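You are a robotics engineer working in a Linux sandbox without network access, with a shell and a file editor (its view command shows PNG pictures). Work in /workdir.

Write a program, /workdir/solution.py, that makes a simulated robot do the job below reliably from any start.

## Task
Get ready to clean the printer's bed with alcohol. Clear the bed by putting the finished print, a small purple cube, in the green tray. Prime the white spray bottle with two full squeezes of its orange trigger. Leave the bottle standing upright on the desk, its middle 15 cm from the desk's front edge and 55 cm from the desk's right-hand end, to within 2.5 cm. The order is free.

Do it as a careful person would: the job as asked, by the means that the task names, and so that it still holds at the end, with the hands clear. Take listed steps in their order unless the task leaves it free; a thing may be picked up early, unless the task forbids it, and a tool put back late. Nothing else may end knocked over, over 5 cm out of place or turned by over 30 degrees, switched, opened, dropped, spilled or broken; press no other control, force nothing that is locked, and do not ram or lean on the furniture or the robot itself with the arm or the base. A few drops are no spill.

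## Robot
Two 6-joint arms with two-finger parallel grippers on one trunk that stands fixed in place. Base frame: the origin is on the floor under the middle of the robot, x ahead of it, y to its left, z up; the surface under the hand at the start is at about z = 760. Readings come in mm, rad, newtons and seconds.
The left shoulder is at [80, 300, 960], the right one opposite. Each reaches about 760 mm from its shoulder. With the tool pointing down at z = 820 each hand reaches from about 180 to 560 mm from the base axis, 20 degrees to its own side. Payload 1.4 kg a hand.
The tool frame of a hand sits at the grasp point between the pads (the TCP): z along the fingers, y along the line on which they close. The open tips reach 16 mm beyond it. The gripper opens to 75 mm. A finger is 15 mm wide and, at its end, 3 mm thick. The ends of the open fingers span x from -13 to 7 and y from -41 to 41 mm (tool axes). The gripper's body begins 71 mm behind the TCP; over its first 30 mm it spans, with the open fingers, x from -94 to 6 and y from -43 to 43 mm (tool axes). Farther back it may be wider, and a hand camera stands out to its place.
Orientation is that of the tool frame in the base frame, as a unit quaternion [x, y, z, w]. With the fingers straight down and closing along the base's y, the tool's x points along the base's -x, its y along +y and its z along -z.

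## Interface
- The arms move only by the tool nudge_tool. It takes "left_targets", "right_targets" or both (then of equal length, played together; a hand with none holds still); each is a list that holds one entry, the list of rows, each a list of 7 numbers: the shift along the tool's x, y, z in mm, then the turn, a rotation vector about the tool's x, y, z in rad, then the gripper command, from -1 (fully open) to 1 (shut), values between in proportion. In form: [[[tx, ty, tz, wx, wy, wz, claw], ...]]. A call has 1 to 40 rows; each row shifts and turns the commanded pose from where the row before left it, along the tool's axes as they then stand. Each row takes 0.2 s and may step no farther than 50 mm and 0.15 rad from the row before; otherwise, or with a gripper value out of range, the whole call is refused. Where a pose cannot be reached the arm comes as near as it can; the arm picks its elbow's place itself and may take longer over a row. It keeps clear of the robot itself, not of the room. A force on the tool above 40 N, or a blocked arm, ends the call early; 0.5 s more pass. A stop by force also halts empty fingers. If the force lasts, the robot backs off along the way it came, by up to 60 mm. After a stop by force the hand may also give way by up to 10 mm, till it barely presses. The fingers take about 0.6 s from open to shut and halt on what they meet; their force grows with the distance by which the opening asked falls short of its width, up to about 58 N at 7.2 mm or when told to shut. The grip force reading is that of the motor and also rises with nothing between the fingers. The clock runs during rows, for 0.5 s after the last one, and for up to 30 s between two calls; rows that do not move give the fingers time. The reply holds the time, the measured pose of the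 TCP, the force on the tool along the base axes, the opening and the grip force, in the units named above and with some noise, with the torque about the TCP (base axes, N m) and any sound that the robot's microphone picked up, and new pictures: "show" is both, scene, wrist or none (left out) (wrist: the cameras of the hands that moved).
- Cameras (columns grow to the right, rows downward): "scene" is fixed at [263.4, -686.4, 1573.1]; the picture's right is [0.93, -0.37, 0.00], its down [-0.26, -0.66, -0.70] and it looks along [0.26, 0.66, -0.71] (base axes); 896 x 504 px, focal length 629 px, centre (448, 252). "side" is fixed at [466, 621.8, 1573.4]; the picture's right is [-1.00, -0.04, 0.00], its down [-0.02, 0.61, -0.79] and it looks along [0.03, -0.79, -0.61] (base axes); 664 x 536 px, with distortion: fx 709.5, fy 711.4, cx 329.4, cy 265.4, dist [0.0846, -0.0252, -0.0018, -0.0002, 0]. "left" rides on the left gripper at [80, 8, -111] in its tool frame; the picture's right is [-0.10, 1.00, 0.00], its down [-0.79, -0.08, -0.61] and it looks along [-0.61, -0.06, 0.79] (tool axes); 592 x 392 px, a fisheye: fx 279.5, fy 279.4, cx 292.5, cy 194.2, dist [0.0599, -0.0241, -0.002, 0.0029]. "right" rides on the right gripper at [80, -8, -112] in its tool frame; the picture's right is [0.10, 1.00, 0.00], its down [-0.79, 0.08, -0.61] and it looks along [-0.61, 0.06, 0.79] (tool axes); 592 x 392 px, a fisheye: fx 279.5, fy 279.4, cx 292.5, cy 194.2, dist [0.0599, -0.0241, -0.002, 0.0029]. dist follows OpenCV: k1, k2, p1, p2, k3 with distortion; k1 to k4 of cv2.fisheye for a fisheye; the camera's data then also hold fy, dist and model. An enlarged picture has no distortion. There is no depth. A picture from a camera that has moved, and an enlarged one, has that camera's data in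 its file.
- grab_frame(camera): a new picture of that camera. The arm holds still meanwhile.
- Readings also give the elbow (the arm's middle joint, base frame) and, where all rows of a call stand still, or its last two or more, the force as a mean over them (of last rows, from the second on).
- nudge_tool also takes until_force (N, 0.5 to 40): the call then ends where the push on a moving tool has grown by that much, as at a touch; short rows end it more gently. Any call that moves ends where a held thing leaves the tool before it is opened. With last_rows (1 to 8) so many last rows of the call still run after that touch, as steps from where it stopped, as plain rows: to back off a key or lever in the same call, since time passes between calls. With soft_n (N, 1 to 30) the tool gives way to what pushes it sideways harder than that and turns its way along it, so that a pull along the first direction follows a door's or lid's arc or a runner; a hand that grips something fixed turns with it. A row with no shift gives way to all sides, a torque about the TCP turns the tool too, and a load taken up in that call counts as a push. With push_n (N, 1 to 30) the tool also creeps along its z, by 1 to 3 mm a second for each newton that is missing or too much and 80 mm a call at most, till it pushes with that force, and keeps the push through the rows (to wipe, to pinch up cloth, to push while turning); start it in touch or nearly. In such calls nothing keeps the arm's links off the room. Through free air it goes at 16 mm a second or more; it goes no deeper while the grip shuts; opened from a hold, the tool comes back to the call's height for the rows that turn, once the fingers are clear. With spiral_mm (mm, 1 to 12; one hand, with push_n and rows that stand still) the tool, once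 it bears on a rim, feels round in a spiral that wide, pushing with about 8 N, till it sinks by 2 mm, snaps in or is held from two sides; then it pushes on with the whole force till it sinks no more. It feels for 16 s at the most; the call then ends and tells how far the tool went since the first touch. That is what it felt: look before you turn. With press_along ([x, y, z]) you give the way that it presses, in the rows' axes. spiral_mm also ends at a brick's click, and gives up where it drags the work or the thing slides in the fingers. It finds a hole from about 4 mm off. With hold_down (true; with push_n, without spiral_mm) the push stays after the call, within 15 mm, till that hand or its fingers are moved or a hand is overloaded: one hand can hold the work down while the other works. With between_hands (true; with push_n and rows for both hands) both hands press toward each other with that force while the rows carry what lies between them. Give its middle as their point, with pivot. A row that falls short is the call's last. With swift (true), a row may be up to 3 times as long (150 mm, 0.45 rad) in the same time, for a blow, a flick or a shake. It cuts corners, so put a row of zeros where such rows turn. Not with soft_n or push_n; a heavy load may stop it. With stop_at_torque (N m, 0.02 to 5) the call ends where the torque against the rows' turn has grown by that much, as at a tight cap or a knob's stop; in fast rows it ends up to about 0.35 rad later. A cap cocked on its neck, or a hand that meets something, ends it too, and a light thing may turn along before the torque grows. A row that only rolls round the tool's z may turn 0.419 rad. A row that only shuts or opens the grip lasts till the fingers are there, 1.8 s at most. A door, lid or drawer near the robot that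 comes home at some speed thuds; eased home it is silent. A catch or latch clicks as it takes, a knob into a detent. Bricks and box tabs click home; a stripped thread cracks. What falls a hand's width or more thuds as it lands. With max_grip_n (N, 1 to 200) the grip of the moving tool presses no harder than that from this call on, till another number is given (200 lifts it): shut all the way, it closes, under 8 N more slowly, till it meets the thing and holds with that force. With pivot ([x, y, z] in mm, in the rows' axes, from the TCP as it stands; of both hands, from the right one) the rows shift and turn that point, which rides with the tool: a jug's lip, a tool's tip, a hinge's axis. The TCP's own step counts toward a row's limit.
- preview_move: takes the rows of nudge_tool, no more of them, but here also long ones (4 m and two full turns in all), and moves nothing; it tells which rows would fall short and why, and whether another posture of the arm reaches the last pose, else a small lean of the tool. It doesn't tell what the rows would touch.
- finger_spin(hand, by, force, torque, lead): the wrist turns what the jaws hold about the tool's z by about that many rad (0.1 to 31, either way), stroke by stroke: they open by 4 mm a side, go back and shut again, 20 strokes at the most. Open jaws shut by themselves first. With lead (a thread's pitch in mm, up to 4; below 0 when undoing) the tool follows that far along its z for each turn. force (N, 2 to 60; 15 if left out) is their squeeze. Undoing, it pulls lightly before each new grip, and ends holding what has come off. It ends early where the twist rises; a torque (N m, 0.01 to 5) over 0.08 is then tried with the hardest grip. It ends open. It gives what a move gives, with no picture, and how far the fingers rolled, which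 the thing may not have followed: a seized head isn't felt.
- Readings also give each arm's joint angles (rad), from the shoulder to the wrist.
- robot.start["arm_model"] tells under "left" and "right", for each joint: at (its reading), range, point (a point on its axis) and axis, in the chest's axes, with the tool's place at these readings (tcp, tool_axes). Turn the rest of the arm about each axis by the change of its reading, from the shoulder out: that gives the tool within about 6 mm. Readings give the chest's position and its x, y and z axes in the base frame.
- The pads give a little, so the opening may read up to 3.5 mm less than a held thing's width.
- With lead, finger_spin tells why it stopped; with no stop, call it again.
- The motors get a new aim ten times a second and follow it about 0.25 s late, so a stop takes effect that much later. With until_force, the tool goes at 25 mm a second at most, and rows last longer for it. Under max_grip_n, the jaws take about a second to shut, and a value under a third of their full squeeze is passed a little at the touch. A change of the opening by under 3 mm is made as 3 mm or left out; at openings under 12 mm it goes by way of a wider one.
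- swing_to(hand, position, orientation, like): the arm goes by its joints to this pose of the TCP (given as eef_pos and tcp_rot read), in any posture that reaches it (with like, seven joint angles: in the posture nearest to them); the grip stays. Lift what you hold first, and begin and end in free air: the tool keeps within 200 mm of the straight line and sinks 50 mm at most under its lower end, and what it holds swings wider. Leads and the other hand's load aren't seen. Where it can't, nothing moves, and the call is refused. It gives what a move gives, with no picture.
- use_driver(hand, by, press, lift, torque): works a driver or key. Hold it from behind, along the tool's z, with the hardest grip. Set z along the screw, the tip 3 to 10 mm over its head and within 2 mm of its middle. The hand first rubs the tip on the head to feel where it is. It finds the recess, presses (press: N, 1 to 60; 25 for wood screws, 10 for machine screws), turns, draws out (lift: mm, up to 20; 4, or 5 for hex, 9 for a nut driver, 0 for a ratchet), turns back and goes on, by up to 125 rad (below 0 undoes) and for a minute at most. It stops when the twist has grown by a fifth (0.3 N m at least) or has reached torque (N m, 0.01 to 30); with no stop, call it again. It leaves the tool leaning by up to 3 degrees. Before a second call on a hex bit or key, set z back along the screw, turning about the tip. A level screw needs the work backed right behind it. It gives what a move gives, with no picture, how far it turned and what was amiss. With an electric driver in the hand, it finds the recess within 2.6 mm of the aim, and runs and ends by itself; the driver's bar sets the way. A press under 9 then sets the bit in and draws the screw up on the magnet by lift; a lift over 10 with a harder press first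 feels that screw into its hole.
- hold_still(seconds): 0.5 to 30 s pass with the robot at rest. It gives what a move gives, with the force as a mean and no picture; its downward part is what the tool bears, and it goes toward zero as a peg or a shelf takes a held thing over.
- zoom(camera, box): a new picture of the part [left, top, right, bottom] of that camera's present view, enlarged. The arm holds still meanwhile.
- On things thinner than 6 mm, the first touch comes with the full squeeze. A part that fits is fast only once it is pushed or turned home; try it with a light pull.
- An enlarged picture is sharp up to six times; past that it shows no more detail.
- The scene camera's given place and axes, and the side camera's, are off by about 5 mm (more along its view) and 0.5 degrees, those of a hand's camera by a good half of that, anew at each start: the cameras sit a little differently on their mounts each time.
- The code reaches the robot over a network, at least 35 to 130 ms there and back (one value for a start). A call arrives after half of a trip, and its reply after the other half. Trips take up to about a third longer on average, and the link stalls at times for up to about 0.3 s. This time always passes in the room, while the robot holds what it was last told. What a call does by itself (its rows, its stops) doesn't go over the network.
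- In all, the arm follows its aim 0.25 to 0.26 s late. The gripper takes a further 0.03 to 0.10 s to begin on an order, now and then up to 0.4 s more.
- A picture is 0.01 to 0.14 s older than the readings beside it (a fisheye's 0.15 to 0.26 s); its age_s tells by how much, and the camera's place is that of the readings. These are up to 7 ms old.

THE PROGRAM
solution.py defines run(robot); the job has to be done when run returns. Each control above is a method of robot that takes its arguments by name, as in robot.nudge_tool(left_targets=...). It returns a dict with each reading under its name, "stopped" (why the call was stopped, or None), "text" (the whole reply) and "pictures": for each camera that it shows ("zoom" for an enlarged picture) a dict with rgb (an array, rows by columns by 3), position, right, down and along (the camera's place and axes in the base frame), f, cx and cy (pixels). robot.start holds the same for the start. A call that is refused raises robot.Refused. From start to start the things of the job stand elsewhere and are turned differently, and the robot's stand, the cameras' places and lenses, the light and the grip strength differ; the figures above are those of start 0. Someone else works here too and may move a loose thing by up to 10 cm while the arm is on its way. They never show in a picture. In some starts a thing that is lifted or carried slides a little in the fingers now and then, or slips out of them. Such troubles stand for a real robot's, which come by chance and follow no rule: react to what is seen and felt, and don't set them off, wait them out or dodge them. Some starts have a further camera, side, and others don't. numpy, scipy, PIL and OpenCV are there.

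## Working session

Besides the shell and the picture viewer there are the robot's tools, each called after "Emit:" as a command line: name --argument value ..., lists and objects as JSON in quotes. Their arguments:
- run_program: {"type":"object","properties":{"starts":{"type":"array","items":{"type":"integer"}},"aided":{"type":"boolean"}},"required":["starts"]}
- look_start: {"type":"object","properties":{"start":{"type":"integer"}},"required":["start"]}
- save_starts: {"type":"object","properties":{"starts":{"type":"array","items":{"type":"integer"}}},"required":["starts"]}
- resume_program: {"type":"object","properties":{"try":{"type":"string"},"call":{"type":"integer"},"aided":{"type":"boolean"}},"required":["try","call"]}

Start 0 reads:
t: 0.0
left_eef_pos: [397.5, 302.7, 885.5]
left_tcp_rot: [0.0, 1.0, 0.003, 0.002]
left_wrist_force: [0.8, 0.8, 0.3]
left_torque: [0.05, -0.01, 0.03]
left_gripper_width: 75.0
left_gripper_force: 0.1
left_joint angles: [-0.005, 0.466, 0.0, 1.628, 1.045, 1.576, -0.003]
left_elbow: [198.0, 301.2, 1195.9]
right_eef_pos: [397.8, -302.7, 884.2]
right_tcp_rot: [0.0, 1.0, -0.003, 0.002]
right_wrist_force: [0.1, -0.2, 0.3]
right_torque: [0.01, -0.01, -0.04]
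right_gripper_width: 75.0
right_gripper_force: 0.1
right_joint angles: [-0.005, 0.468, 0.0, 1.628, 1.042, 1.576, -0.005]
right_elbow: [198.9, -301.1, 1196.0]
chest position: [0.0, -0.0, 959.9]
chest axes: [[1.0, 0.0, 0.0], [0.0, 1.0, 0.0], [0.0, 0.0, 1.0]]
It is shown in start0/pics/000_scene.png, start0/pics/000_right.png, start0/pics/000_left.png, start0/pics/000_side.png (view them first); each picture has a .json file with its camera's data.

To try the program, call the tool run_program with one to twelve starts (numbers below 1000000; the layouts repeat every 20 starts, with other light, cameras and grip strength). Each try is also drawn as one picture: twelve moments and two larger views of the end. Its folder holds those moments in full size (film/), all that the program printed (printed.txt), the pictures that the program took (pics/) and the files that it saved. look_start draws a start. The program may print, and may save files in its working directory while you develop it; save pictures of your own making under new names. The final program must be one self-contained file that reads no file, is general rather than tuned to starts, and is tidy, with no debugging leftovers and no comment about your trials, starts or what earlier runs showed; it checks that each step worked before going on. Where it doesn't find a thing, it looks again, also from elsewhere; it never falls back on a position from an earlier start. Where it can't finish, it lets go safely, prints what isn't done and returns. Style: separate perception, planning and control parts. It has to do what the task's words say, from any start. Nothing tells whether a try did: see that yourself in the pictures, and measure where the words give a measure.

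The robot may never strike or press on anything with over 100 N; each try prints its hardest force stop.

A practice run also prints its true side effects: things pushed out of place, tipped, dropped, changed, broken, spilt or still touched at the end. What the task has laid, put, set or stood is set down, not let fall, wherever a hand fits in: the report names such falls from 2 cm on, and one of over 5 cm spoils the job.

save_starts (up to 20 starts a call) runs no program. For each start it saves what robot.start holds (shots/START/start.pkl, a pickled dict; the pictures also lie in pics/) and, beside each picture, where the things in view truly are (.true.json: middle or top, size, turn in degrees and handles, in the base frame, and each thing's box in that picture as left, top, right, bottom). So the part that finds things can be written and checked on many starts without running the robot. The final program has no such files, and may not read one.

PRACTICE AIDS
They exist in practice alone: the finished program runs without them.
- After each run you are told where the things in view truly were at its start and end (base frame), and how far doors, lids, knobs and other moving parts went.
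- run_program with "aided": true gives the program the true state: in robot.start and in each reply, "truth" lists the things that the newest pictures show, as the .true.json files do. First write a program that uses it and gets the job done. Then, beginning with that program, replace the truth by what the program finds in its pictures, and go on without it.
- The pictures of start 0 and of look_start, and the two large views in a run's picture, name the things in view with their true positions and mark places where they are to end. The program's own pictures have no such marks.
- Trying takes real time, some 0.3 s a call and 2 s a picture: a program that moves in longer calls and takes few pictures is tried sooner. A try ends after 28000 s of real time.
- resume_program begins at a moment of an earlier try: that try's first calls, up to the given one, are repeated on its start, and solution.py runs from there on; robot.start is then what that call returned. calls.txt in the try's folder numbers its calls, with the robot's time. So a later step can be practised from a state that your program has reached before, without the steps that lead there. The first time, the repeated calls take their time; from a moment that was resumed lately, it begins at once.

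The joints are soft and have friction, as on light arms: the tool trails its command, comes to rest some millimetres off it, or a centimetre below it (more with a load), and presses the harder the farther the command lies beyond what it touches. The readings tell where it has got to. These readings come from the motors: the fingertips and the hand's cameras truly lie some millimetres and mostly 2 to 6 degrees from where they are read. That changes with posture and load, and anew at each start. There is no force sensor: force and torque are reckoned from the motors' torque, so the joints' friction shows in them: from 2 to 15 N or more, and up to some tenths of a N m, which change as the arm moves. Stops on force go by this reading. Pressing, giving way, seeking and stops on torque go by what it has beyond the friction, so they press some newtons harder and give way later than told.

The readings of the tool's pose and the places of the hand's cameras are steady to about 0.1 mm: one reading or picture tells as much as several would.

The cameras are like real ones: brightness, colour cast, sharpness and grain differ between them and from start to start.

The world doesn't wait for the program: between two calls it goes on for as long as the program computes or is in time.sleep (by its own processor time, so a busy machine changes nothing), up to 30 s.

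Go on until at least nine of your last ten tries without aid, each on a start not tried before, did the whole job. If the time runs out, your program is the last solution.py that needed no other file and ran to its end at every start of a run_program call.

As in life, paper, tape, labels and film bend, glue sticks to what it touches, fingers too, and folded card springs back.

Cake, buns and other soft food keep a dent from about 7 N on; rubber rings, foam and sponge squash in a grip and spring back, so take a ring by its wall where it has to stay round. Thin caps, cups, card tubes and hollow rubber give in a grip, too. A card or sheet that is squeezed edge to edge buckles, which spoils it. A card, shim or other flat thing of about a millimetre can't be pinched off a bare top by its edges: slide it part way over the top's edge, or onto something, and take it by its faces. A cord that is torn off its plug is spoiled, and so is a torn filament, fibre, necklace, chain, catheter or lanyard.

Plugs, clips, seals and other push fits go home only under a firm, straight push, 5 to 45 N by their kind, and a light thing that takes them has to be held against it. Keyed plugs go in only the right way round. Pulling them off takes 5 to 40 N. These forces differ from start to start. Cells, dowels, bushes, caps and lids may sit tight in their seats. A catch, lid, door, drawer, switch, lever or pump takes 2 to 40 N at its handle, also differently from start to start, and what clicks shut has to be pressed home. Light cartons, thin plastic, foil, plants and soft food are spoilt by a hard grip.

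```bash
cd /workdir; ls -laR . | head -100; nproc; free -g; python3 -V; python3 -c "import cv2, scipy, numpy; print(cv2.__version__, scipy.__version__, numpy.__version__)"; pip list 2>/dev/null
```

```text
.:
total 16
drwxr-xr-x  4 agent agent 4096 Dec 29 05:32 .
drwxr-xr-x 22 root  root  4096 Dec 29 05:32 ..
drwxr-xr-x  2 agent agent 4096 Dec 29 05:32 pics
drwxr-xr-x  3 agent agent 4096 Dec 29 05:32 start0

./pics:
total 8
drwxr-xr-x 2 agent agent 4096 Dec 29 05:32 .
drwxr-xr-x 4 agent agent 4096 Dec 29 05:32 ..

./start0:
total 12
drwxr-xr-x 3 agent agent 4096 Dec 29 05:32 .
drwxr-xr-x 4 agent agent 4096 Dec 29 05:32 ..
drwxr-xr-x 2 agent agent 4096 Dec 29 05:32 pics

./start0/pics:
total 2032
drwxr-xr-x 2 agent agent   4096 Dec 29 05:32 .
drwxr-xr-x 3 agent agent   4096 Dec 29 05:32 ..
-rw-r--r-- 1 agent agent    272 Jan  1  1970 000_left.json
-rw-r--r-- 1 agent agent 340377 Jan  1  1970 000_left.png
-rw-r--r-- 1 agent agent    271 Jan  1  1970 000_right.json
-rw-r--r-- 1 agent agent 361540 Jan  1  1970 000_right.png
-rw-r--r-- 1 agent agent    196 Jan  1  1970 000_scene.json
-rw-r--r-- 1 agent agent 828649 Jan  1  1970 000_scene.png
-rw-r--r-- 1 agent agent    276 Jan  1  1970 000_side.json
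-rw-r--r-- 1 agent agent 516000 Jan  1  1970 000_side.png
2
               total        used        free      shared  buff/cache   available
Mem:               3           0           3           0           0           3
Swap:              0           0           0
Python 3.13.15
4.12.0 1.16.1 2.3.5
```

View /workdir/start0/pics/000_scene.png

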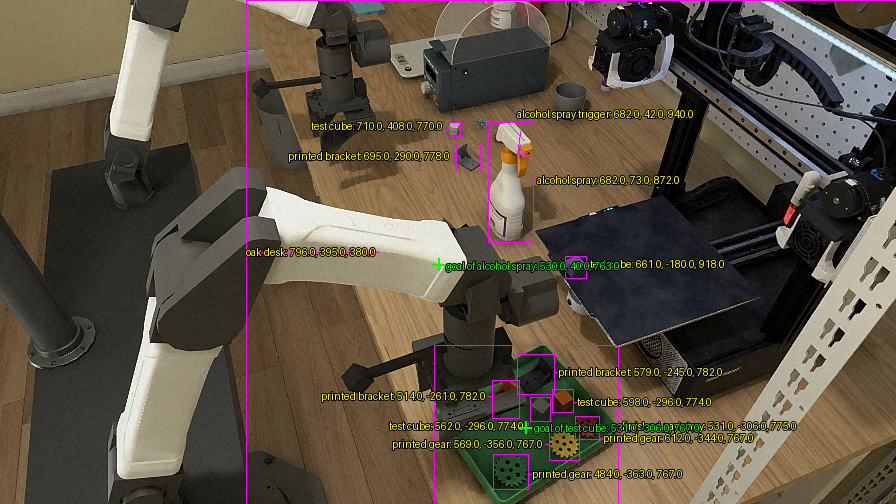

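View /workdir/start0/pics/000_side.png

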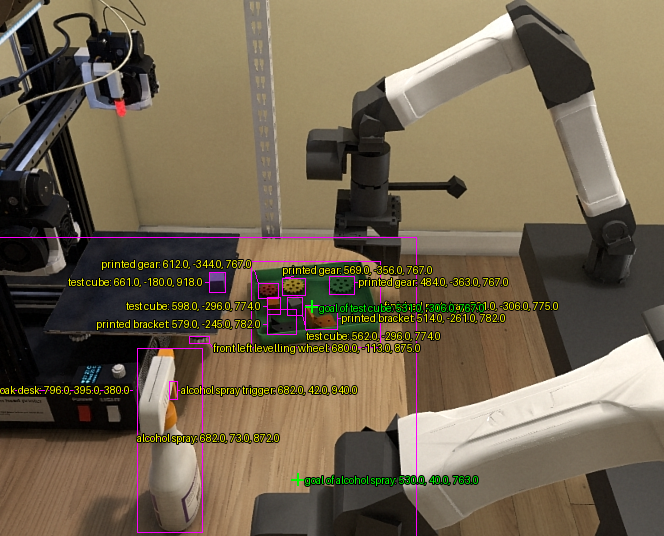

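View /workdir/start0/pics/000_left.png

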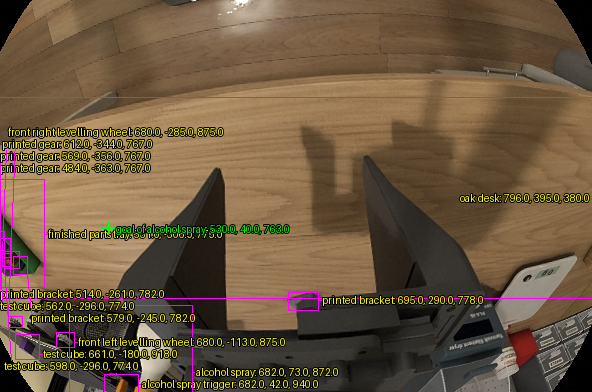

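View /workdir/start0/pics/000_right.png

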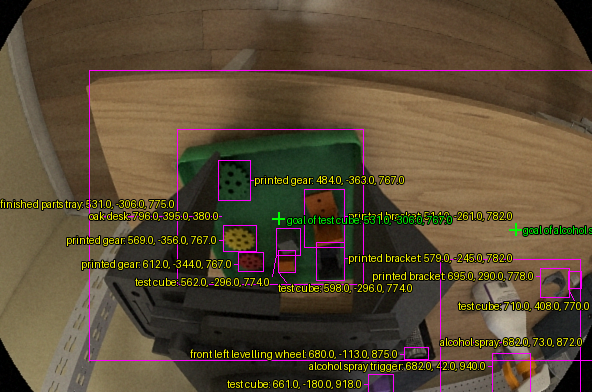

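Emit:
save_starts --starts '[0,1,2,3,4,5,6,7,8,9,10,11,12,13,14,15,16,17,18,19]'

```text
shots/0: start.pkl, pics/000_scene.true.json, pics/000_right.true.json, pics/000_left.true.json, pics/000_side.true.json
shots/1: start.pkl, pics/000_scene.true.json, pics/000_right.true.json, pics/000_left.true.json, pics/000_side.true.json
shots/2: start.pkl, pics/000_scene.true.json, pics/000_right.true.json, pics/000_left.true.json, pics/000_side.true.json
shots/3: start.pkl, pics/000_scene.true.json, pics/000_right.true.json, pics/000_left.true.json, pics/000_side.true.json
shots/4: start.pkl, pics/000_scene.true.json, pics/000_right.true.json, pics/000_left.true.json, pics/000_side.true.json
shots/5: start.pkl, pics/000_scene.true.json, pics/000_right.true.json, pics/000_left.true.json, pics/000_side.true.json
shots/6: start.pkl, pics/000_scene.true.json, pics/000_right.true.json, pics/000_left.true.json, pics/000_side.true.json
shots/7: start.pkl, pics/000_scene.true.json, pics/000_right.true.json, pics/000_left.true.json, pics/000_side.true.json
shots/8: start.pkl, pics/000_scene.true.json, pics/000_right.true.json, pics/000_left.true.json, pics/000_side.true.json
shots/9: start.pkl, pics/000_scene.true.json, pics/000_right.true.json, pics/000_left.true.json, pics/000_side.true.json
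shots/10: start.pkl, pics/000_scene.true.json, pics/000_right.true.json, pics/000_left.true.json, pics/000_side.true.json
shots/11: start.pkl, pics/000_scene.true.json, pics/000_right.true.json, pics/000_left.true.json, pics/000_side.true.json
shots/12: start.pkl, pics/000_scene.true.json, pics/000_right.true.json, pics/000_left.true.json, pics/000_side.true.json
shots/13: start.pkl, pics/000_scene.true.json, pics/000_right.true.json, pics/000_left.true.json, pics/000_side.true.json
shots/14: start.pkl, pics/000_scene.true.json, pics/000_right.true.json, pics/000_left.true.json, pics/000_side.true.json
shots/15: start.pkl, pics/000_scene.true.json, pics/000_right.true.json, pics/000_left.true.json, pics/000_side.true.json
shots/16: start.pkl, pics/000_scene.true.json, pics/000_right.true.json, pics/000_left.true.json, pics/000_side.true.json
shots/17: start.pkl, pics/000_scene.true.json, pics/000_right.true.json, pics/000_left.true.json, pics/000_side.true.json
shots/18: start.pkl, pics/000_scene.true.json, pics/000_right.true.json, pics/000_left.true.json, pics/000_side.true.json
shots/19: start.pkl, pics/000_scene.true.json, pics/000_right.true.json, pics/000_left.true.json, pics/000_side.true.json
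```

```bash
cd /workdir; cat start0/pics/*.json; ls -R shots | head -40
```

```text
{"position": [316.9, 310.3, 996.2], "right": [0.0984, 0.9951, 0.0067], "down": [0.7844, -0.0817, 0.6148], "along": [0.6123, -0.0553, -0.7887], "f": 279.5, "cx": 292.5, "cy": 194.2, "fy": 279.4, "dist": [0.0599, -0.0241, -0.002, 0.0029], "model": "fisheye", "age_s": 0.209}{"position": [316.6, -310.1, 995.7], "right": [-0.0955, 0.9955, -0.0044], "down": [0.785, 0.078, 0.6146], "along": [0.6122, 0.0552, -0.7888], "f": 279.5, "cx": 292.5, "cy": 194.2, "fy": 279.4, "dist": [0.0599, -0.0241, -0.002, 0.0029], "model": "fisheye", "age_s": 0.231}{"position": [263.4, -686.4, 1573.1], "right": [0.9306, -0.3659, 0.0], "down": [-0.2599, -0.6609, -0.704], "along": [0.2576, 0.6552, -0.7102], "f": 629.0, "cx": 448.0, "cy": 252.0, "age_s": 0.068}{"position": [466.0, 621.8, 1573.4], "right": [-0.9993, -0.0361, 0.0], "down": [-0.022, 0.6098, -0.7923], "along": [0.0286, -0.7917, -0.6102], "f": 709.5, "cx": 329.4, "cy": 265.4, "fy": 711.4, "dist": [0.0846, -0.0252, -0.0018, -0.0002, 0], "model": "radial", "age_s": 0.086}shots:
0
1
10
11
12
13
14
15
16
17
18
19
2
3
4
5
6
7
8
9

shots/0:
pics
start.pkl

shots/0/pics:
000_left.json
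000_left.png
000_left.true.json
000_right.json
000_right.png
000_right.true.json
000_scene.json
000_scene.png
000_scene.true.json
000_side.json
000_side.png
000_side.true.json
```

```bash
cd /workdir; cat shots/0/pics/000_scene.true.json; echo; python3 -c "
import pickle
s=pickle.load(open('shots/0/start.pkl','rb'))
for k,v in s.items():
    if k=='pictures':
        for c,p in v.items(): print(c,{a:(b if a!='rgb' else b.shape) for a,b in p.items()})
    else: print(k,':',v)
"
```

```text
{"time_s": 0.0, "things": [{"name": "test cube", "centre": [661.0, -180.0, 918.0], "size": [20.0, 20.0, 20.0], "yaw": 6.0, "tilt": 0, "foot_top_z": [908.0, 928.0], "box": [565, 256, 586, 278]}, {"name": "finished parts tray", "centre": [531.0, -306.0, 775.0], "size": [200.0, 170.0, 30.0], "yaw": -169.0, "tilt": 0, "foot_top_z": [760.0, 790.0], "box": [434, 345, 618, 504]}, {"name": "alcohol spray trigger", "centre": [682.0, 42.0, 940.0], "handles": [[682.0, 35.0, 935.0]], "moves": "turns", "axis": [1.0, 0.0, 0.0], "pivot": [682.0, 46.0, 963.0], "now": -0.0, "shut_open": [0.0, 20.0], "box": [517, 154, 527, 177]}, {"name": "alcohol spray", "centre": [682.0, 73.0, 872.0], "size": [99.0, 52.0, 225.0], "yaw": 90.0, "tilt": 0, "foot_top_z": [760.0, 985.0], "box": [488, 122, 533, 242]}, {"name": "oak desk", "centre": [796.0, 395.0, 380.0], "size": [1810.0, 832.0, 760.0], "yaw": -90.0, "tilt": 0, "foot_top_z": [0.0, 760.0], "box": [246, 0, 896, 504]}, {"name": "printed gear", "centre": [484.0, -363.0, 767.0], "size": [46.0, 46.0, 6.0], "yaw": -129.0, "tilt": 0, "foot_top_z": [764.0, 770.0], "box": [493, 454, 528, 489]}, {"name": "printed bracket", "centre": [514.0, -261.0, 782.0], "size": [44.0, 30.0, 36.0], "yaw": -157.0, "tilt": 0, "foot_top_z": [764.0, 800.0], "box": [492, 380, 519, 418]},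 {"name": "test cube", "centre": [562.0, -296.0, 774.0], "size": [20.0, 20.0, 20.0], "yaw": -152.0, "tilt": 0, "foot_top_z": [764.0, 784.0], "box": [530, 397, 550, 421]}, {"name": "printed gear", "centre": [569.0, -356.0, 767.0], "size": [40.0, 40.0, 6.0], "yaw": -149.0, "tilt": 0, "foot_top_z": [764.0, 770.0], "box": [549, 431, 579, 460]}, {"name": "printed bracket", "centre": [579.0, -245.0, 782.0], "size": [44.0, 30.0, 36.0], "yaw": -169.0, "tilt": 0, "foot_top_z": [764.0, 800.0], "box": [517, 354, 554, 394]}, {"name": "test cube", "centre": [598.0, -296.0, 774.0], "size": [20.0, 20.0, 20.0], "yaw": -169.0, "tilt": 0, "foot_top_z": [764.0, 784.0], "box": [552, 389, 573, 412]}, {"name": "printed gear", "centre": [612.0, -344.0, 767.0], "size": [34.0, 33.0, 6.0], "yaw": -169.0, "tilt": 0, "foot_top_z": [764.0, 770.0], "box": [575, 416, 599, 439]}, {"name": "front right levelling wheel", "centre": [680.0, -285.0, 875.0], "handles": [[680.0, -285.0, 875.0]], "moves": "turns", "axis": [0.0, 0.0, 1.0], "pivot": [680.0, -285.0, 875.0], "now": -0.0, "shut_open": [-1080.0, 1080.0]}, {"name": "printed bracket", "centre": [695.0, 290.0, 778.0], "size": [44.0, 30.0, 36.0], "yaw": -66.0, "tilt": 0, "foot_top_z": [760.0, 796.0], "box": [456, 143, 480, 171]}, {"name": "front left levelling wheel", "centre": [680.0, -113.0, 875.0], "handles": [[680.0, -113.0, 875.0]], "moves": "turns", "axis": [0.0, 0.0, 1.0], "pivot": [680.0, -113.0, 875.0], "now": -0.0, "shut_open": [-1080.0, 1080.0]}, {"name": "test cube", "centre": [710.0, 408.0, 770.0], "size": [20.0, 20.0, 20.0], "yaw": -39.0, "tilt": 0, "foot_top_z": [760.0, 780.0], "box": [449, 122, 460, 136]}]}
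stopped : None
text : t: 0.0
left_eef_pos: [397.5, 302.7, 885.5]
left_tcp_rot: [0.0, 1.0, 0.003, 0.002]
left_wrist_force: [0.8, 0.8, 0.3]
left_torque: [0.05, -0.01, 0.03]
left_gripper_width: 75.0
left_gripper_force: 0.1
left_joint angles: [-0.005, 0.466, 0.0, 1.628, 1.045, 1.576, -0.003]
left_elbow: [198.0, 301.2, 1195.9]
right_eef_pos: [397.8, -302.7, 884.2]
right_tcp_rot: [0.0, 1.0, -0.003, 0.002]
right_wrist_force: [0.1, -0.2, 0.3]
right_torque: [0.01, -0.01, -0.04]
right_gripper_width: 75.0
right_gripper_force: 0.1
right_joint angles: [-0.005, 0.468, 0.0, 1.628, 1.042, 1.576, -0.005]
right_elbow: [198.9, -301.1, 1196.0]
chest position: [0.0, -0.0, 959.9]
chest axes: [[1.0, 0.0, 0.0], [0.0, 1.0, 0.0], [0.0, 0.0, 1.0]]
t : 0.0
left_eef_pos : [397.5, 302.7, 885.5]
left_tcp_rot : [0.0, 1.0, 0.003, 0.002]
left_wrist_force : [0.8, 0.8, 0.3]
left_torque : [0.05, -0.01, 0.03]
left_gripper_width : 75.0
left_gripper_force : 0.1
left_joint angles : [-0.005, 0.466, 0.0, 1.628, 1.045, 1.576, -0.003]
left_elbow : [198.0, 301.2, 1195.9]
right_eef_pos : [397.8, -302.7, 884.2]
right_tcp_rot : [0.0, 1.0, -0.003, 0.002]
right_wrist_force : [0.1, -0.2, 0.3]
right_torque : [0.01, -0.01, -0.04]
right_gripper_width : 75.0
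right_gripper_force : 0.1
right_joint angles : [-0.005, 0.468, 0.0, 1.628, 1.042, 1.576, -0.005]
right_elbow : [198.9, -301.1, 1196.0]
chest position : [0.0, -0.0, 959.9]
chest axes : [[1.0, 0.0, 0.0], [0.0, 1.0, 0.0], [0.0, 0.0, 1.0]]
scene {'position': array([ 263.4, -686.4, 1573.1]), 'right': array([ 0.9306, -0.3659,  0.    ]), 'down': array([-0.2599, -0.6609, -0.704 ]), 'along': array([ 0.2576,  0.6552, -0.7102]), 'f': 629.0, 'cx': 448.0, 'cy': 252.0, 'age_s': 0.068, 'rgb': (504, 896, 3)}
right {'position': array([ 316.6, -310.1,  995.7]), 'right': array([-0.0955,  0.9955, -0.0044]), 'down': array([0.785 , 0.078 , 0.6146]), 'along': array([ 0.6122,  0.0552, -0.7888]), 'f': 279.5, 'cx': 292.5, 'cy': 194.2, 'fy': 279.4, 'dist': array([ 0.0599, -0.0241, -0.002 ,  0.0029]), 'model': 'fisheye', 'age_s': 0.231, 'rgb': (392, 592, 3)}
left {'position': array([316.9, 310.3, 996.2]), 'right': array([0.0984, 0.9951, 0.0067]), 'down': array([ 0.7844, -0.0817,  0.6148]), 'along': array([ 0.6123, -0.0553, -0.7887]), 'f': 279.5, 'cx': 292.5, 'cy': 194.2, 'fy': 279.4, 'dist': array([ 0.0599, -0.0241, -0.002 ,  0.0029]), 'model': 'fisheye', 'age_s': 0.209, 'rgb': (392, 592, 3)}
side {'position': array([ 466. ,  621.8, 1573.4]), 'right': array([-0.9993, -0.0361,  0.    ]), 'down': array([-0.022 ,  0.6098, -0.7923]), 'along': array([ 0.0286, -0.7917, -0.6102]), 'f': 709.5, 'cx': 329.4, 'cy': 265.4, 'fy': 711.4, 'dist': array([ 0.0846, -0.0252, -0.0018, -0.0002,  0.    ]), 'model': 'radial', 'age_s': 0.086, 'rgb': (536, 664, 3)}
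arm_model : {'left': {'at': [-0.00471, 0.46513, 0.0, 1.62752, 1.0451, 1.57638, -0.00419], 'range': [[-2.58309, 3.01942], [-1.53589, 2.05949], [0.0, 0.0], [0.03491, 3.05433], [-1.53589, 1.53589], [0.03491, 3.10669], [-2.05949, 2.05949]], 'point': [[60.0, 300.0, -40.9], [80.0, 300.1, 0.0], [80.0, 300.1, 0.0], [198.4, 300.6, 235.9], [440.7, 301.8, 165.8], [480.5, 302.0, 92.0], [441.1, 302.0, 56.5]], 'axis': [[0.0, 0.0, -1.0], [-0.0047, 1.0, 0.0], [0.0, 0.0, 0.0], [-0.0047, 1.0, 0.0], [-0.0047, 1.0, 0.0], [1.0, 0.0047, 0.0037], [-0.0036, -0.0055, 1.0]], 'slides': [False, False, False, False, False, False, False], 'tcp': [397.6, 302.7, -74.6], 'tool_axes': [[-1.0, -0.0005, -0.0036], [-0.0005, 1.0, 0.0055], [0.0036, 0.0055, -1.0]]}, 'right': {'at': [-0.00506, 0.46757, 0.0, 1.62839, 1.04266, 1.57551, -0.00454], 'range': [[-2.58309, 3.01942], [-1.53589, 2.05949], [0.0, 0.0], [0.03491, 3.05433], [-1.53589, 1.53589], [0.03491, 3.10669], [-2.05949, 2.05949]], 'point': [[60.0, -300.0, -40.9], [80.0, -300.1, 0.0], [80.0, -300.1, 0.0], [199.0, -300.7, 235.7], [441.0, -301.9, 164.8], [480.8, -302.1, 90.9], [441.4, -302.1, 55.5]], 'axis': [[0.0, 0.0, 1.0], [0.005, 1.0, 0.0], [0.0, 0.0, 0.0], [0.005, 1.0, 0.0], [0.005, 1.0, 0.0], [-1.0, 0.005, -0.003], [0.003, -0.0047, -1.0]], 'slides': [False, False, False, False, False, False, False], 'tcp': [397.7, -302.7, -75.7], 'tool_axes': [[-1.0, 0.0005, -0.003], [0.0005, 1.0, -0.0047], [0.003, -0.0047, -1.0]]}}
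```

```bash
cd /workdir; python3 -c "
import cv2,numpy as np
for cam,(nx,ny) in {'scene':(2,3),'side':(3,2)}.items():
  for b in range(4):
    ims=[cv2.imread(f'shots/{i}/pics/000_{cam}.png') for i in range(b*6,min(20,b*6+6))]
    print([i.shape for i in ims])
    while len(ims)<6: ims.append(ims[0]*0)
    ims=[cv2.resize(i,ims[0].shape[1::-1]) for i in ims]
    cv2.imwrite(f'pics/m_{cam}_{b}.png',np.vstack([np.hstack(ims[r*nx:r*nx+nx]) for r in range(ny)]))
"
```

```text
[(504, 896, 3), (504, 896, 3), (504, 896, 3), (504, 896, 3), (504, 896, 3), (504, 896, 3)]
[(504, 896, 3), (504, 896, 3), (504, 896, 3), (504, 896, 3), (504, 896, 3), (504, 896, 3)]
[(504, 896, 3), (504, 896, 3), (504, 896, 3), (504, 896, 3), (504, 896, 3), (504, 896, 3)]
[(504, 896, 3), (504, 896, 3)]
[(536, 664, 3), (536, 664, 3), (536, 664, 3), (536, 664, 3), (536, 664, 3), (536, 664, 3)]
[(536, 664, 3), (536, 664, 3), (536, 664, 3), (536, 664, 3), (536, 664, 3), (536, 664, 3)]
[(536, 664, 3), (536, 664, 3), (536, 664, 3), (536, 664, 3), (536, 664, 3), (536, 664, 3)]
[(536, 664, 3), (536, 664, 3)]
```

View /workdir/pics/m_scene_0.png

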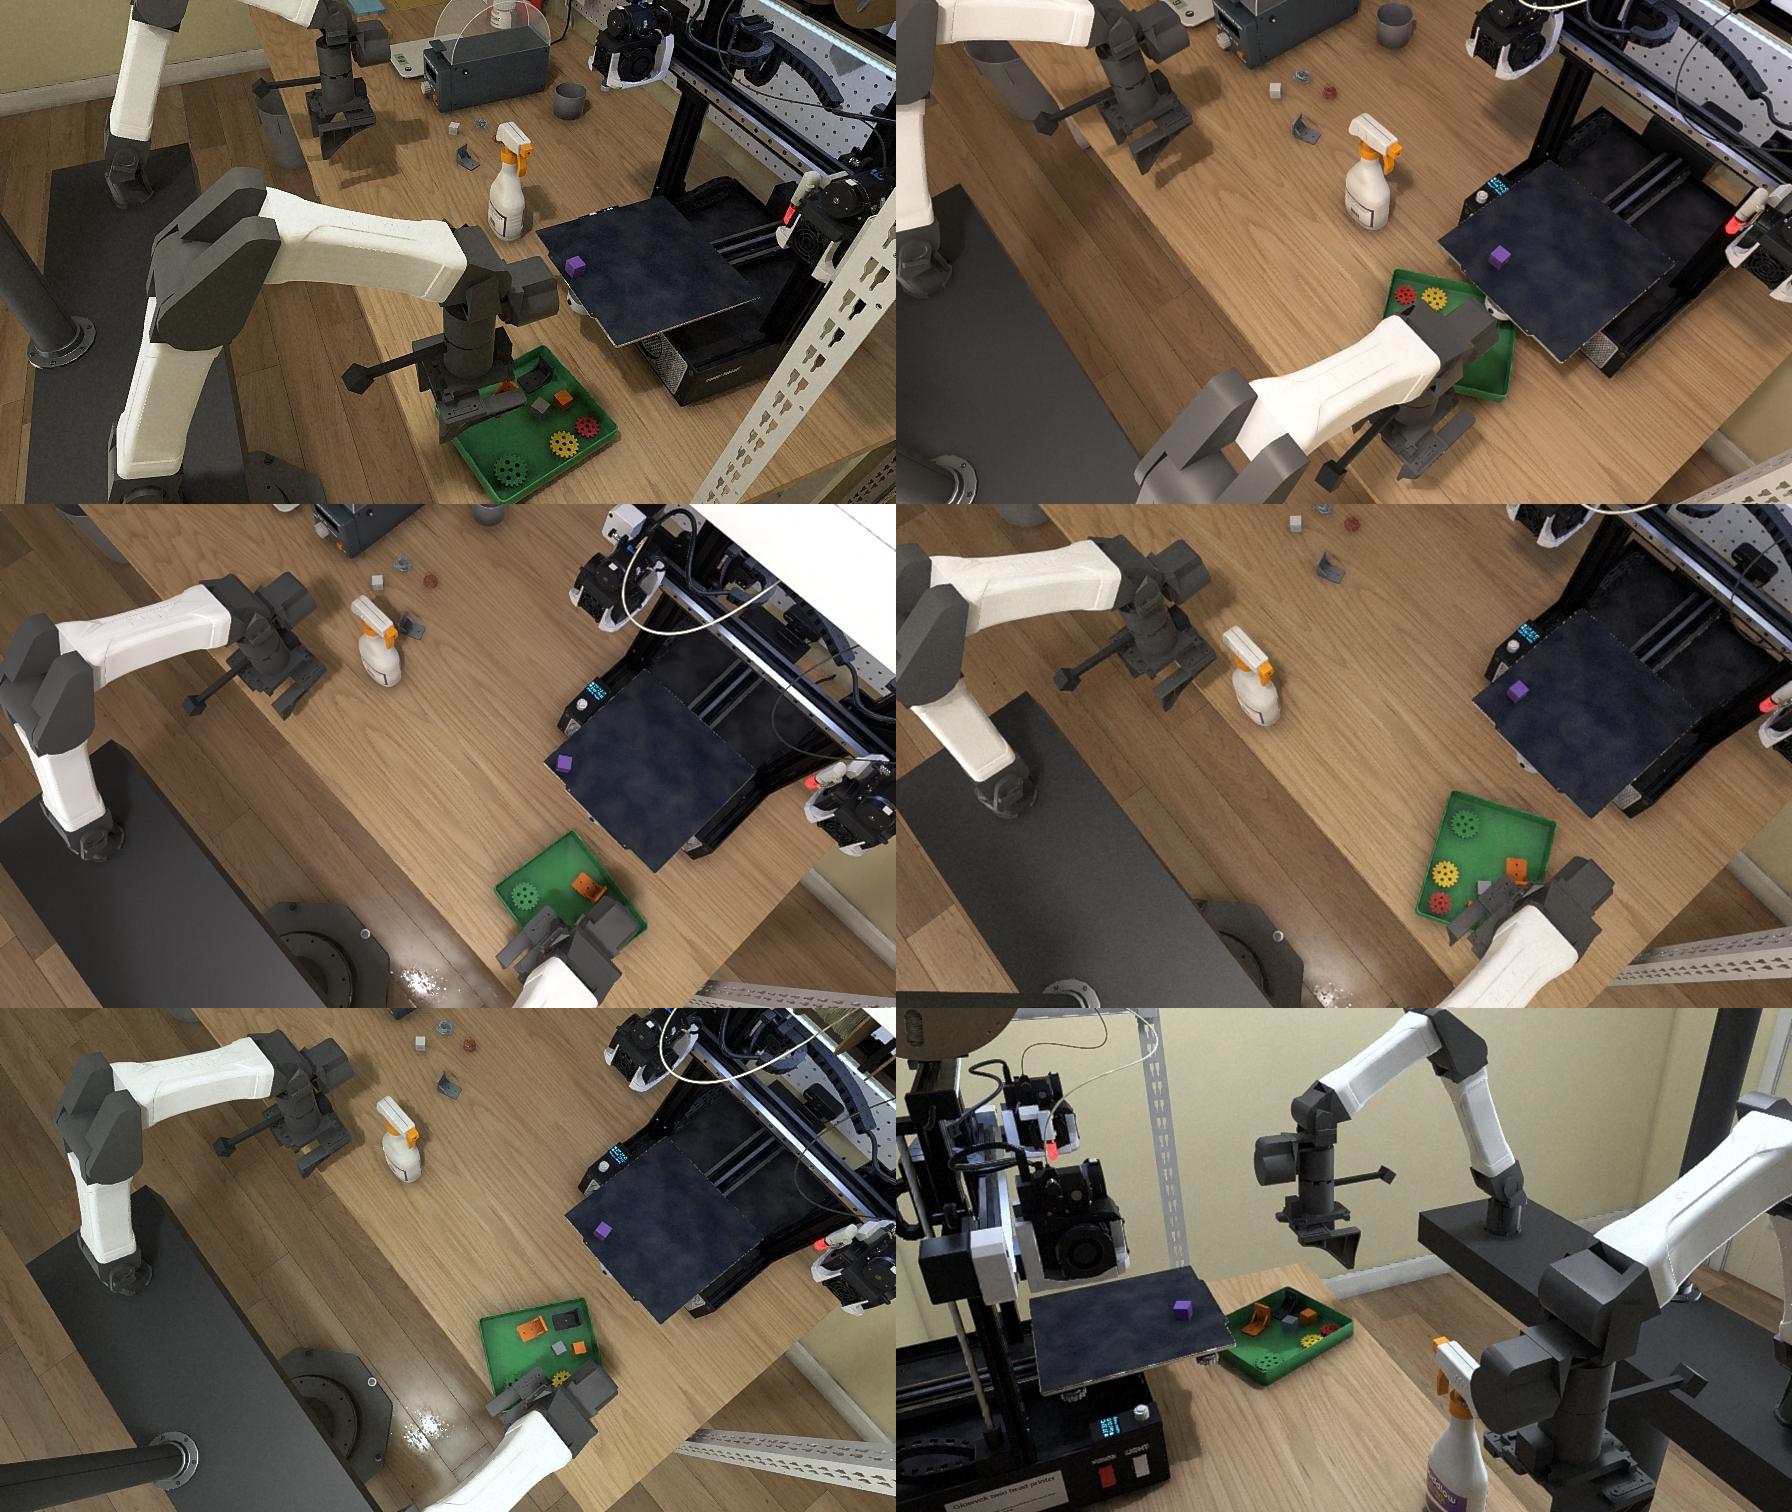

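```bash
cd /workdir; cat > tr.py <<'E'
import json,pickle,numpy as np,glob
def truth(i):
    out={}
    L=[]
    for c in ['scene','side','left','right']:
        try: t=json.load(open(f'/workdir/shots/{i}/pics/000_{c}.true.json'))['things']
        except: continue
        for x in t:
            if not any(y['name']==x['name'] and y['centre']==x['centre'] for y in L): L.append(x)
    return L
def named(i):
    L=truth(i); o={}
    for x in L:
        n=x['name']
        if n=='test cube' and x['centre'][2]>850: o['cube']=x
        if n=='finished parts tray': o['tray']=x
        if n=='alcohol spray': o['bottle']=x
        if n=='alcohol spray trigger': o['trig']=x
        if n=='oak desk': o['desk']=x
    return o
def start(i): return pickle.load(open(f'/workdir/shots/{i}/start.pkl','rb'))
E
python3 -c "
from tr import *
for i in range(20):
    o=named(i); s=start(i)
    print(i,list(s['pictures']),s['pictures']['scene']['position'],s['pictures']['scene']['f'],s['left_eef_pos'],s['chest position'])
    print('   ',*[f\"{k} {[int(a) for a in o[k]['centre']]} {o[k].get('yaw')}\" for k in ['cube','tray','bottle','desk'] if k in o], o['desk']['size'], o['trig']['pivot'])
print(set(x['name'] for i in range(20) for x in truth(i)))
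"
```

```text
0 ['scene', 'right', 'left', 'side'] [ 263.4 -686.4 1573.1] 629.0 [397.5, 302.7, 885.5] [0.0, -0.0, 959.9]
    cube [661, -180, 918] 6.0 tray [531, -306, 775] -169.0 bottle [682, 73, 872] 90.0 desk [796, 395, 380] -90.0 [1810.0, 832.0, 760.0] [682.0, 46.0, 963.0]
1 ['scene', 'right', 'left', 'side'] [ 220.7 -445.1 1729.7] 692.4 [395.9, 297.6, 886.3] [0.0, -0.1, 959.9]
    cube [691, -209, 918] -84.0 tray [616, -211, 775] -53.0 bottle [669, 33, 872] 90.0 desk [796, 345, 380] -90.0 [1810.0, 832.0, 760.0] [669.0, 6.0, 963.0]
2 ['scene', 'right', 'left', 'side'] [ 343.2 -182.7 1857.9] 643.2 [395.3, 300.2, 884.9] [0.1, -0.0, 959.9]
    cube [665, -107, 918] 127.0 tray [543, -275, 775] 83.0 bottle [599, 258, 872] 90.0 desk [796, 395, 380] -90.0 [1810.0, 832.0, 760.0] [599.0, 231.0, 963.0]
3 ['scene', 'right', 'left', 'side'] [ 238.2 -218.  1834.8] 692.4 [306.9, 299.9, 884.4] [-0.1, 0.1, 959.8]
    cube [702, -68, 918] -91.0 tray [529, -220, 775] 31.0 bottle [436, 212, 872] 90.0 desk [796, 445, 380] -90.0 [1810.0, 832.0, 760.0] [436.0, 185.0, 963.0]
4 ['scene', 'right', 'left', 'side'] [ 358.9 -211.5 1831.9] 580.7 [399.1, 300.1, 884.5] [-0.1, -0.0, 960.1]
    cube [725, -143, 918] -166.0 tray [542, -238, 775] 153.0 bottle [570, 206, 872] 90.0 desk [846, 395, 380] -90.0 [1810.0, 832.0, 760.0] [570.0, 179.0, 963.0]
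5 ['scene', 'right', 'left', 'side'] [ 833.9  648.6 1418.1] 692.4 [398.0, 299.6, 885.4] [-0.1, -0.1, 959.9]
    cube [693, -172, 918] 63.0 tray [527, -271, 775] 21.0 bottle [467, 160, 872] 90.0 desk [796, 395, 380] -90.0 [1810.0, 832.0, 760.0] [467.0, 133.0, 963.0]
6 ['scene', 'right', 'left', 'side'] [ 798.8 -733.4 1526.4] 501.9 [400.5, 300.1, 889.2] [-0.1, -0.0, 960.0]
    cube [677, -93, 918] -130.0 tray [539, -300, 775] -136.0 bottle [512, 232, 872] 90.0 desk [796, 395, 380] -90.0 [1810.0, 832.0, 760.0] [512.0, 205.0, 963.0]
7 ['scene', 'right', 'left', 'side'] [  38.7  578.8 1992.3] 692.4 [397.5, 297.3, 885.2] [0.1, -0.1, 960.1]
    cube [621, -213, 918] 126.0 tray [520, -205, 775] -22.0 bottle [486, 87, 872] 90.0 desk [746, 345, 380] -90.0 [1810.0, 832.0, 760.0] [486.0, 60.0, 963.0]
8 ['scene', 'right', 'left', 'side'] [ 252.8 -177.7 1731.7] 579.0 [397.9, 297.4, 885.3] [-0.1, 0.1, 960.1]
    cube [690, -104, 918] -154.0 tray [472, -137, 775] -2.0 bottle [616, 56, 872] 90.0 desk [796, 395, 380] -90.0 [1810.0, 832.0, 760.0] [616.0, 29.0, 963.0]
9 ['scene', 'right', 'left', 'side'] [ 151.9 -669.7 1584.1] 634.5 [398.6, 300.0, 884.6] [-0.0, 0.0, 960.0]
    cube [711, -234, 918] -145.0 tray [546, -322, 775] 41.0 bottle [626, 137, 872] 90.0 desk [846, 345, 380] -90.0 [1810.0, 832.0, 760.0] [626.0, 110.0, 963.0]
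10 ['scene', 'right', 'left', 'side'] [ 898.2 -861.8 1748.5] 692.4 [396.7, 302.7, 885.8] [0.0, -0.0, 959.8]
    cube [638, -101, 918] -159.0 tray [533, -174, 775] -128.0 bottle [435, 102, 872] 90.0 desk [746, 395, 380] -90.0 [1810.0, 832.0, 760.0] [435.0, 75.0, 963.0]
11 ['scene', 'right', 'left', 'side'] [ 783.3 -553.3 1448.3] 650.7 [398.5, 299.7, 885.1] [0.0, 0.1, 960.0]
    cube [630, -169, 918] 118.0 tray [417, -131, 775] 5.0 bottle [508, 152, 872] 90.0 desk [746, 395, 380] -90.0 [1810.0, 832.0, 760.0] [508.0, 125.0, 963.0]
12 ['scene', 'right', 'left', 'side'] [ 534.7 -841.6 1463.2] 687.2 [394.0, 300.3, 890.8] [-0.0, -0.0, 960.0]
    cube [664, -132, 918] -163.0 tray [557, -312, 775] -76.0 bottle [628, 121, 872] 90.0 desk [796, 395, 380] -90.0 [1810.0, 832.0, 760.0] [628.0, 94.0, 963.0]
13 ['scene', 'right', 'left', 'side'] [  19.6 -753.3 1945.3] 692.4 [398.8, 303.0, 885.5] [-0.1, -0.2, 959.9]
    cube [667, -142, 918] -150.0 tray [484, -304, 775] -138.0 bottle [636, 131, 872] 90.0 desk [796, 395, 380] -90.0 [1810.0, 832.0, 760.0] [636.0, 104.0, 963.0]
14 ['scene', 'right', 'left', 'side'] [ 371.4 -241.5 1807.3] 630.5 [398.2, 299.5, 884.5] [-0.0, 0.1, 960.2]
    cube [713, -107, 918] 61.0 tray [552, -188, 775] 69.0 bottle [588, 188, 872] 90.0 desk [796, 445, 380] -90.0 [1810.0, 832.0, 760.0] [588.0, 161.0, 963.0]
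15 ['scene', 'right', 'left', 'side'] [  66.8 -863.  1747.5] 692.4 [397.2, 297.2, 887.6] [-0.0, 0.0, 960.1]
    cube [738, -161, 918] -74.0 tray [646, -202, 775] -110.0 bottle [584, 196, 872] 90.0 desk [846, 395, 380] -90.0 [1810.0, 832.0, 760.0] [584.0, 169.0, 963.0]
16 ['scene', 'right', 'left', 'side'] [ 391.1  556.6 1650.6] 692.4 [397.8, 298.6, 884.5] [0.0, -0.1, 960.2]
    cube [628, -103, 918] -93.0 tray [486, -283, 775] -153.0 bottle [602, 191, 872] 90.0 desk [746, 395, 380] -90.0 [1810.0, 832.0, 760.0] [602.0, 164.0, 963.0]
17 ['scene', 'right', 'left', 'side'] [  762.6 -1124.4  1314.1] 692.4 [397.6, 300.1, 885.3] [0.0, -0.0, 959.9]
    cube [681, -171, 918] 3.0 tray [476, -195, 775] 30.0 bottle [616, 39, 872] 90.0 desk [796, 345, 380] -90.0 [1810.0, 832.0, 760.0] [616.0, 12.0, 963.0]
18 ['scene', 'right', 'left', 'side'] [1035.4 -705.9 1737.7] 692.4 [394.4, 297.6, 891.1] [0.0, 0.0, 960.0]
    cube [735, -140, 918] 36.0 tray [503, -146, 775] 178.0 bottle [474, 104, 872] 90.0 desk [796, 395, 380] -90.0 [1810.0, 832.0, 760.0] [474.0, 77.0, 963.0]
19 ['scene', 'right', 'left', 'side'] [ 259.2 -170.3 1822.4] 651.3 [397.6, 300.3, 886.0] [0.1, -0.1, 960.2]
    cube [620, -144, 918] -62.0 tray [509, -179, 775] 117.0 bottle [631, 126, 872] 90.0 desk [746, 395, 380] -90.0 [1810.0, 832.0, 760.0] [631.0, 99.0, 963.0]
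{'build sheet', 'finished parts tray', 'printed bracket', 'print bed', 'dryer start key', 'front left levelling wheel', 'printed gear', 'front right levelling wheel', 'test cube', 'oak desk', 'alcohol spray trigger', 'alcohol spray'}
```

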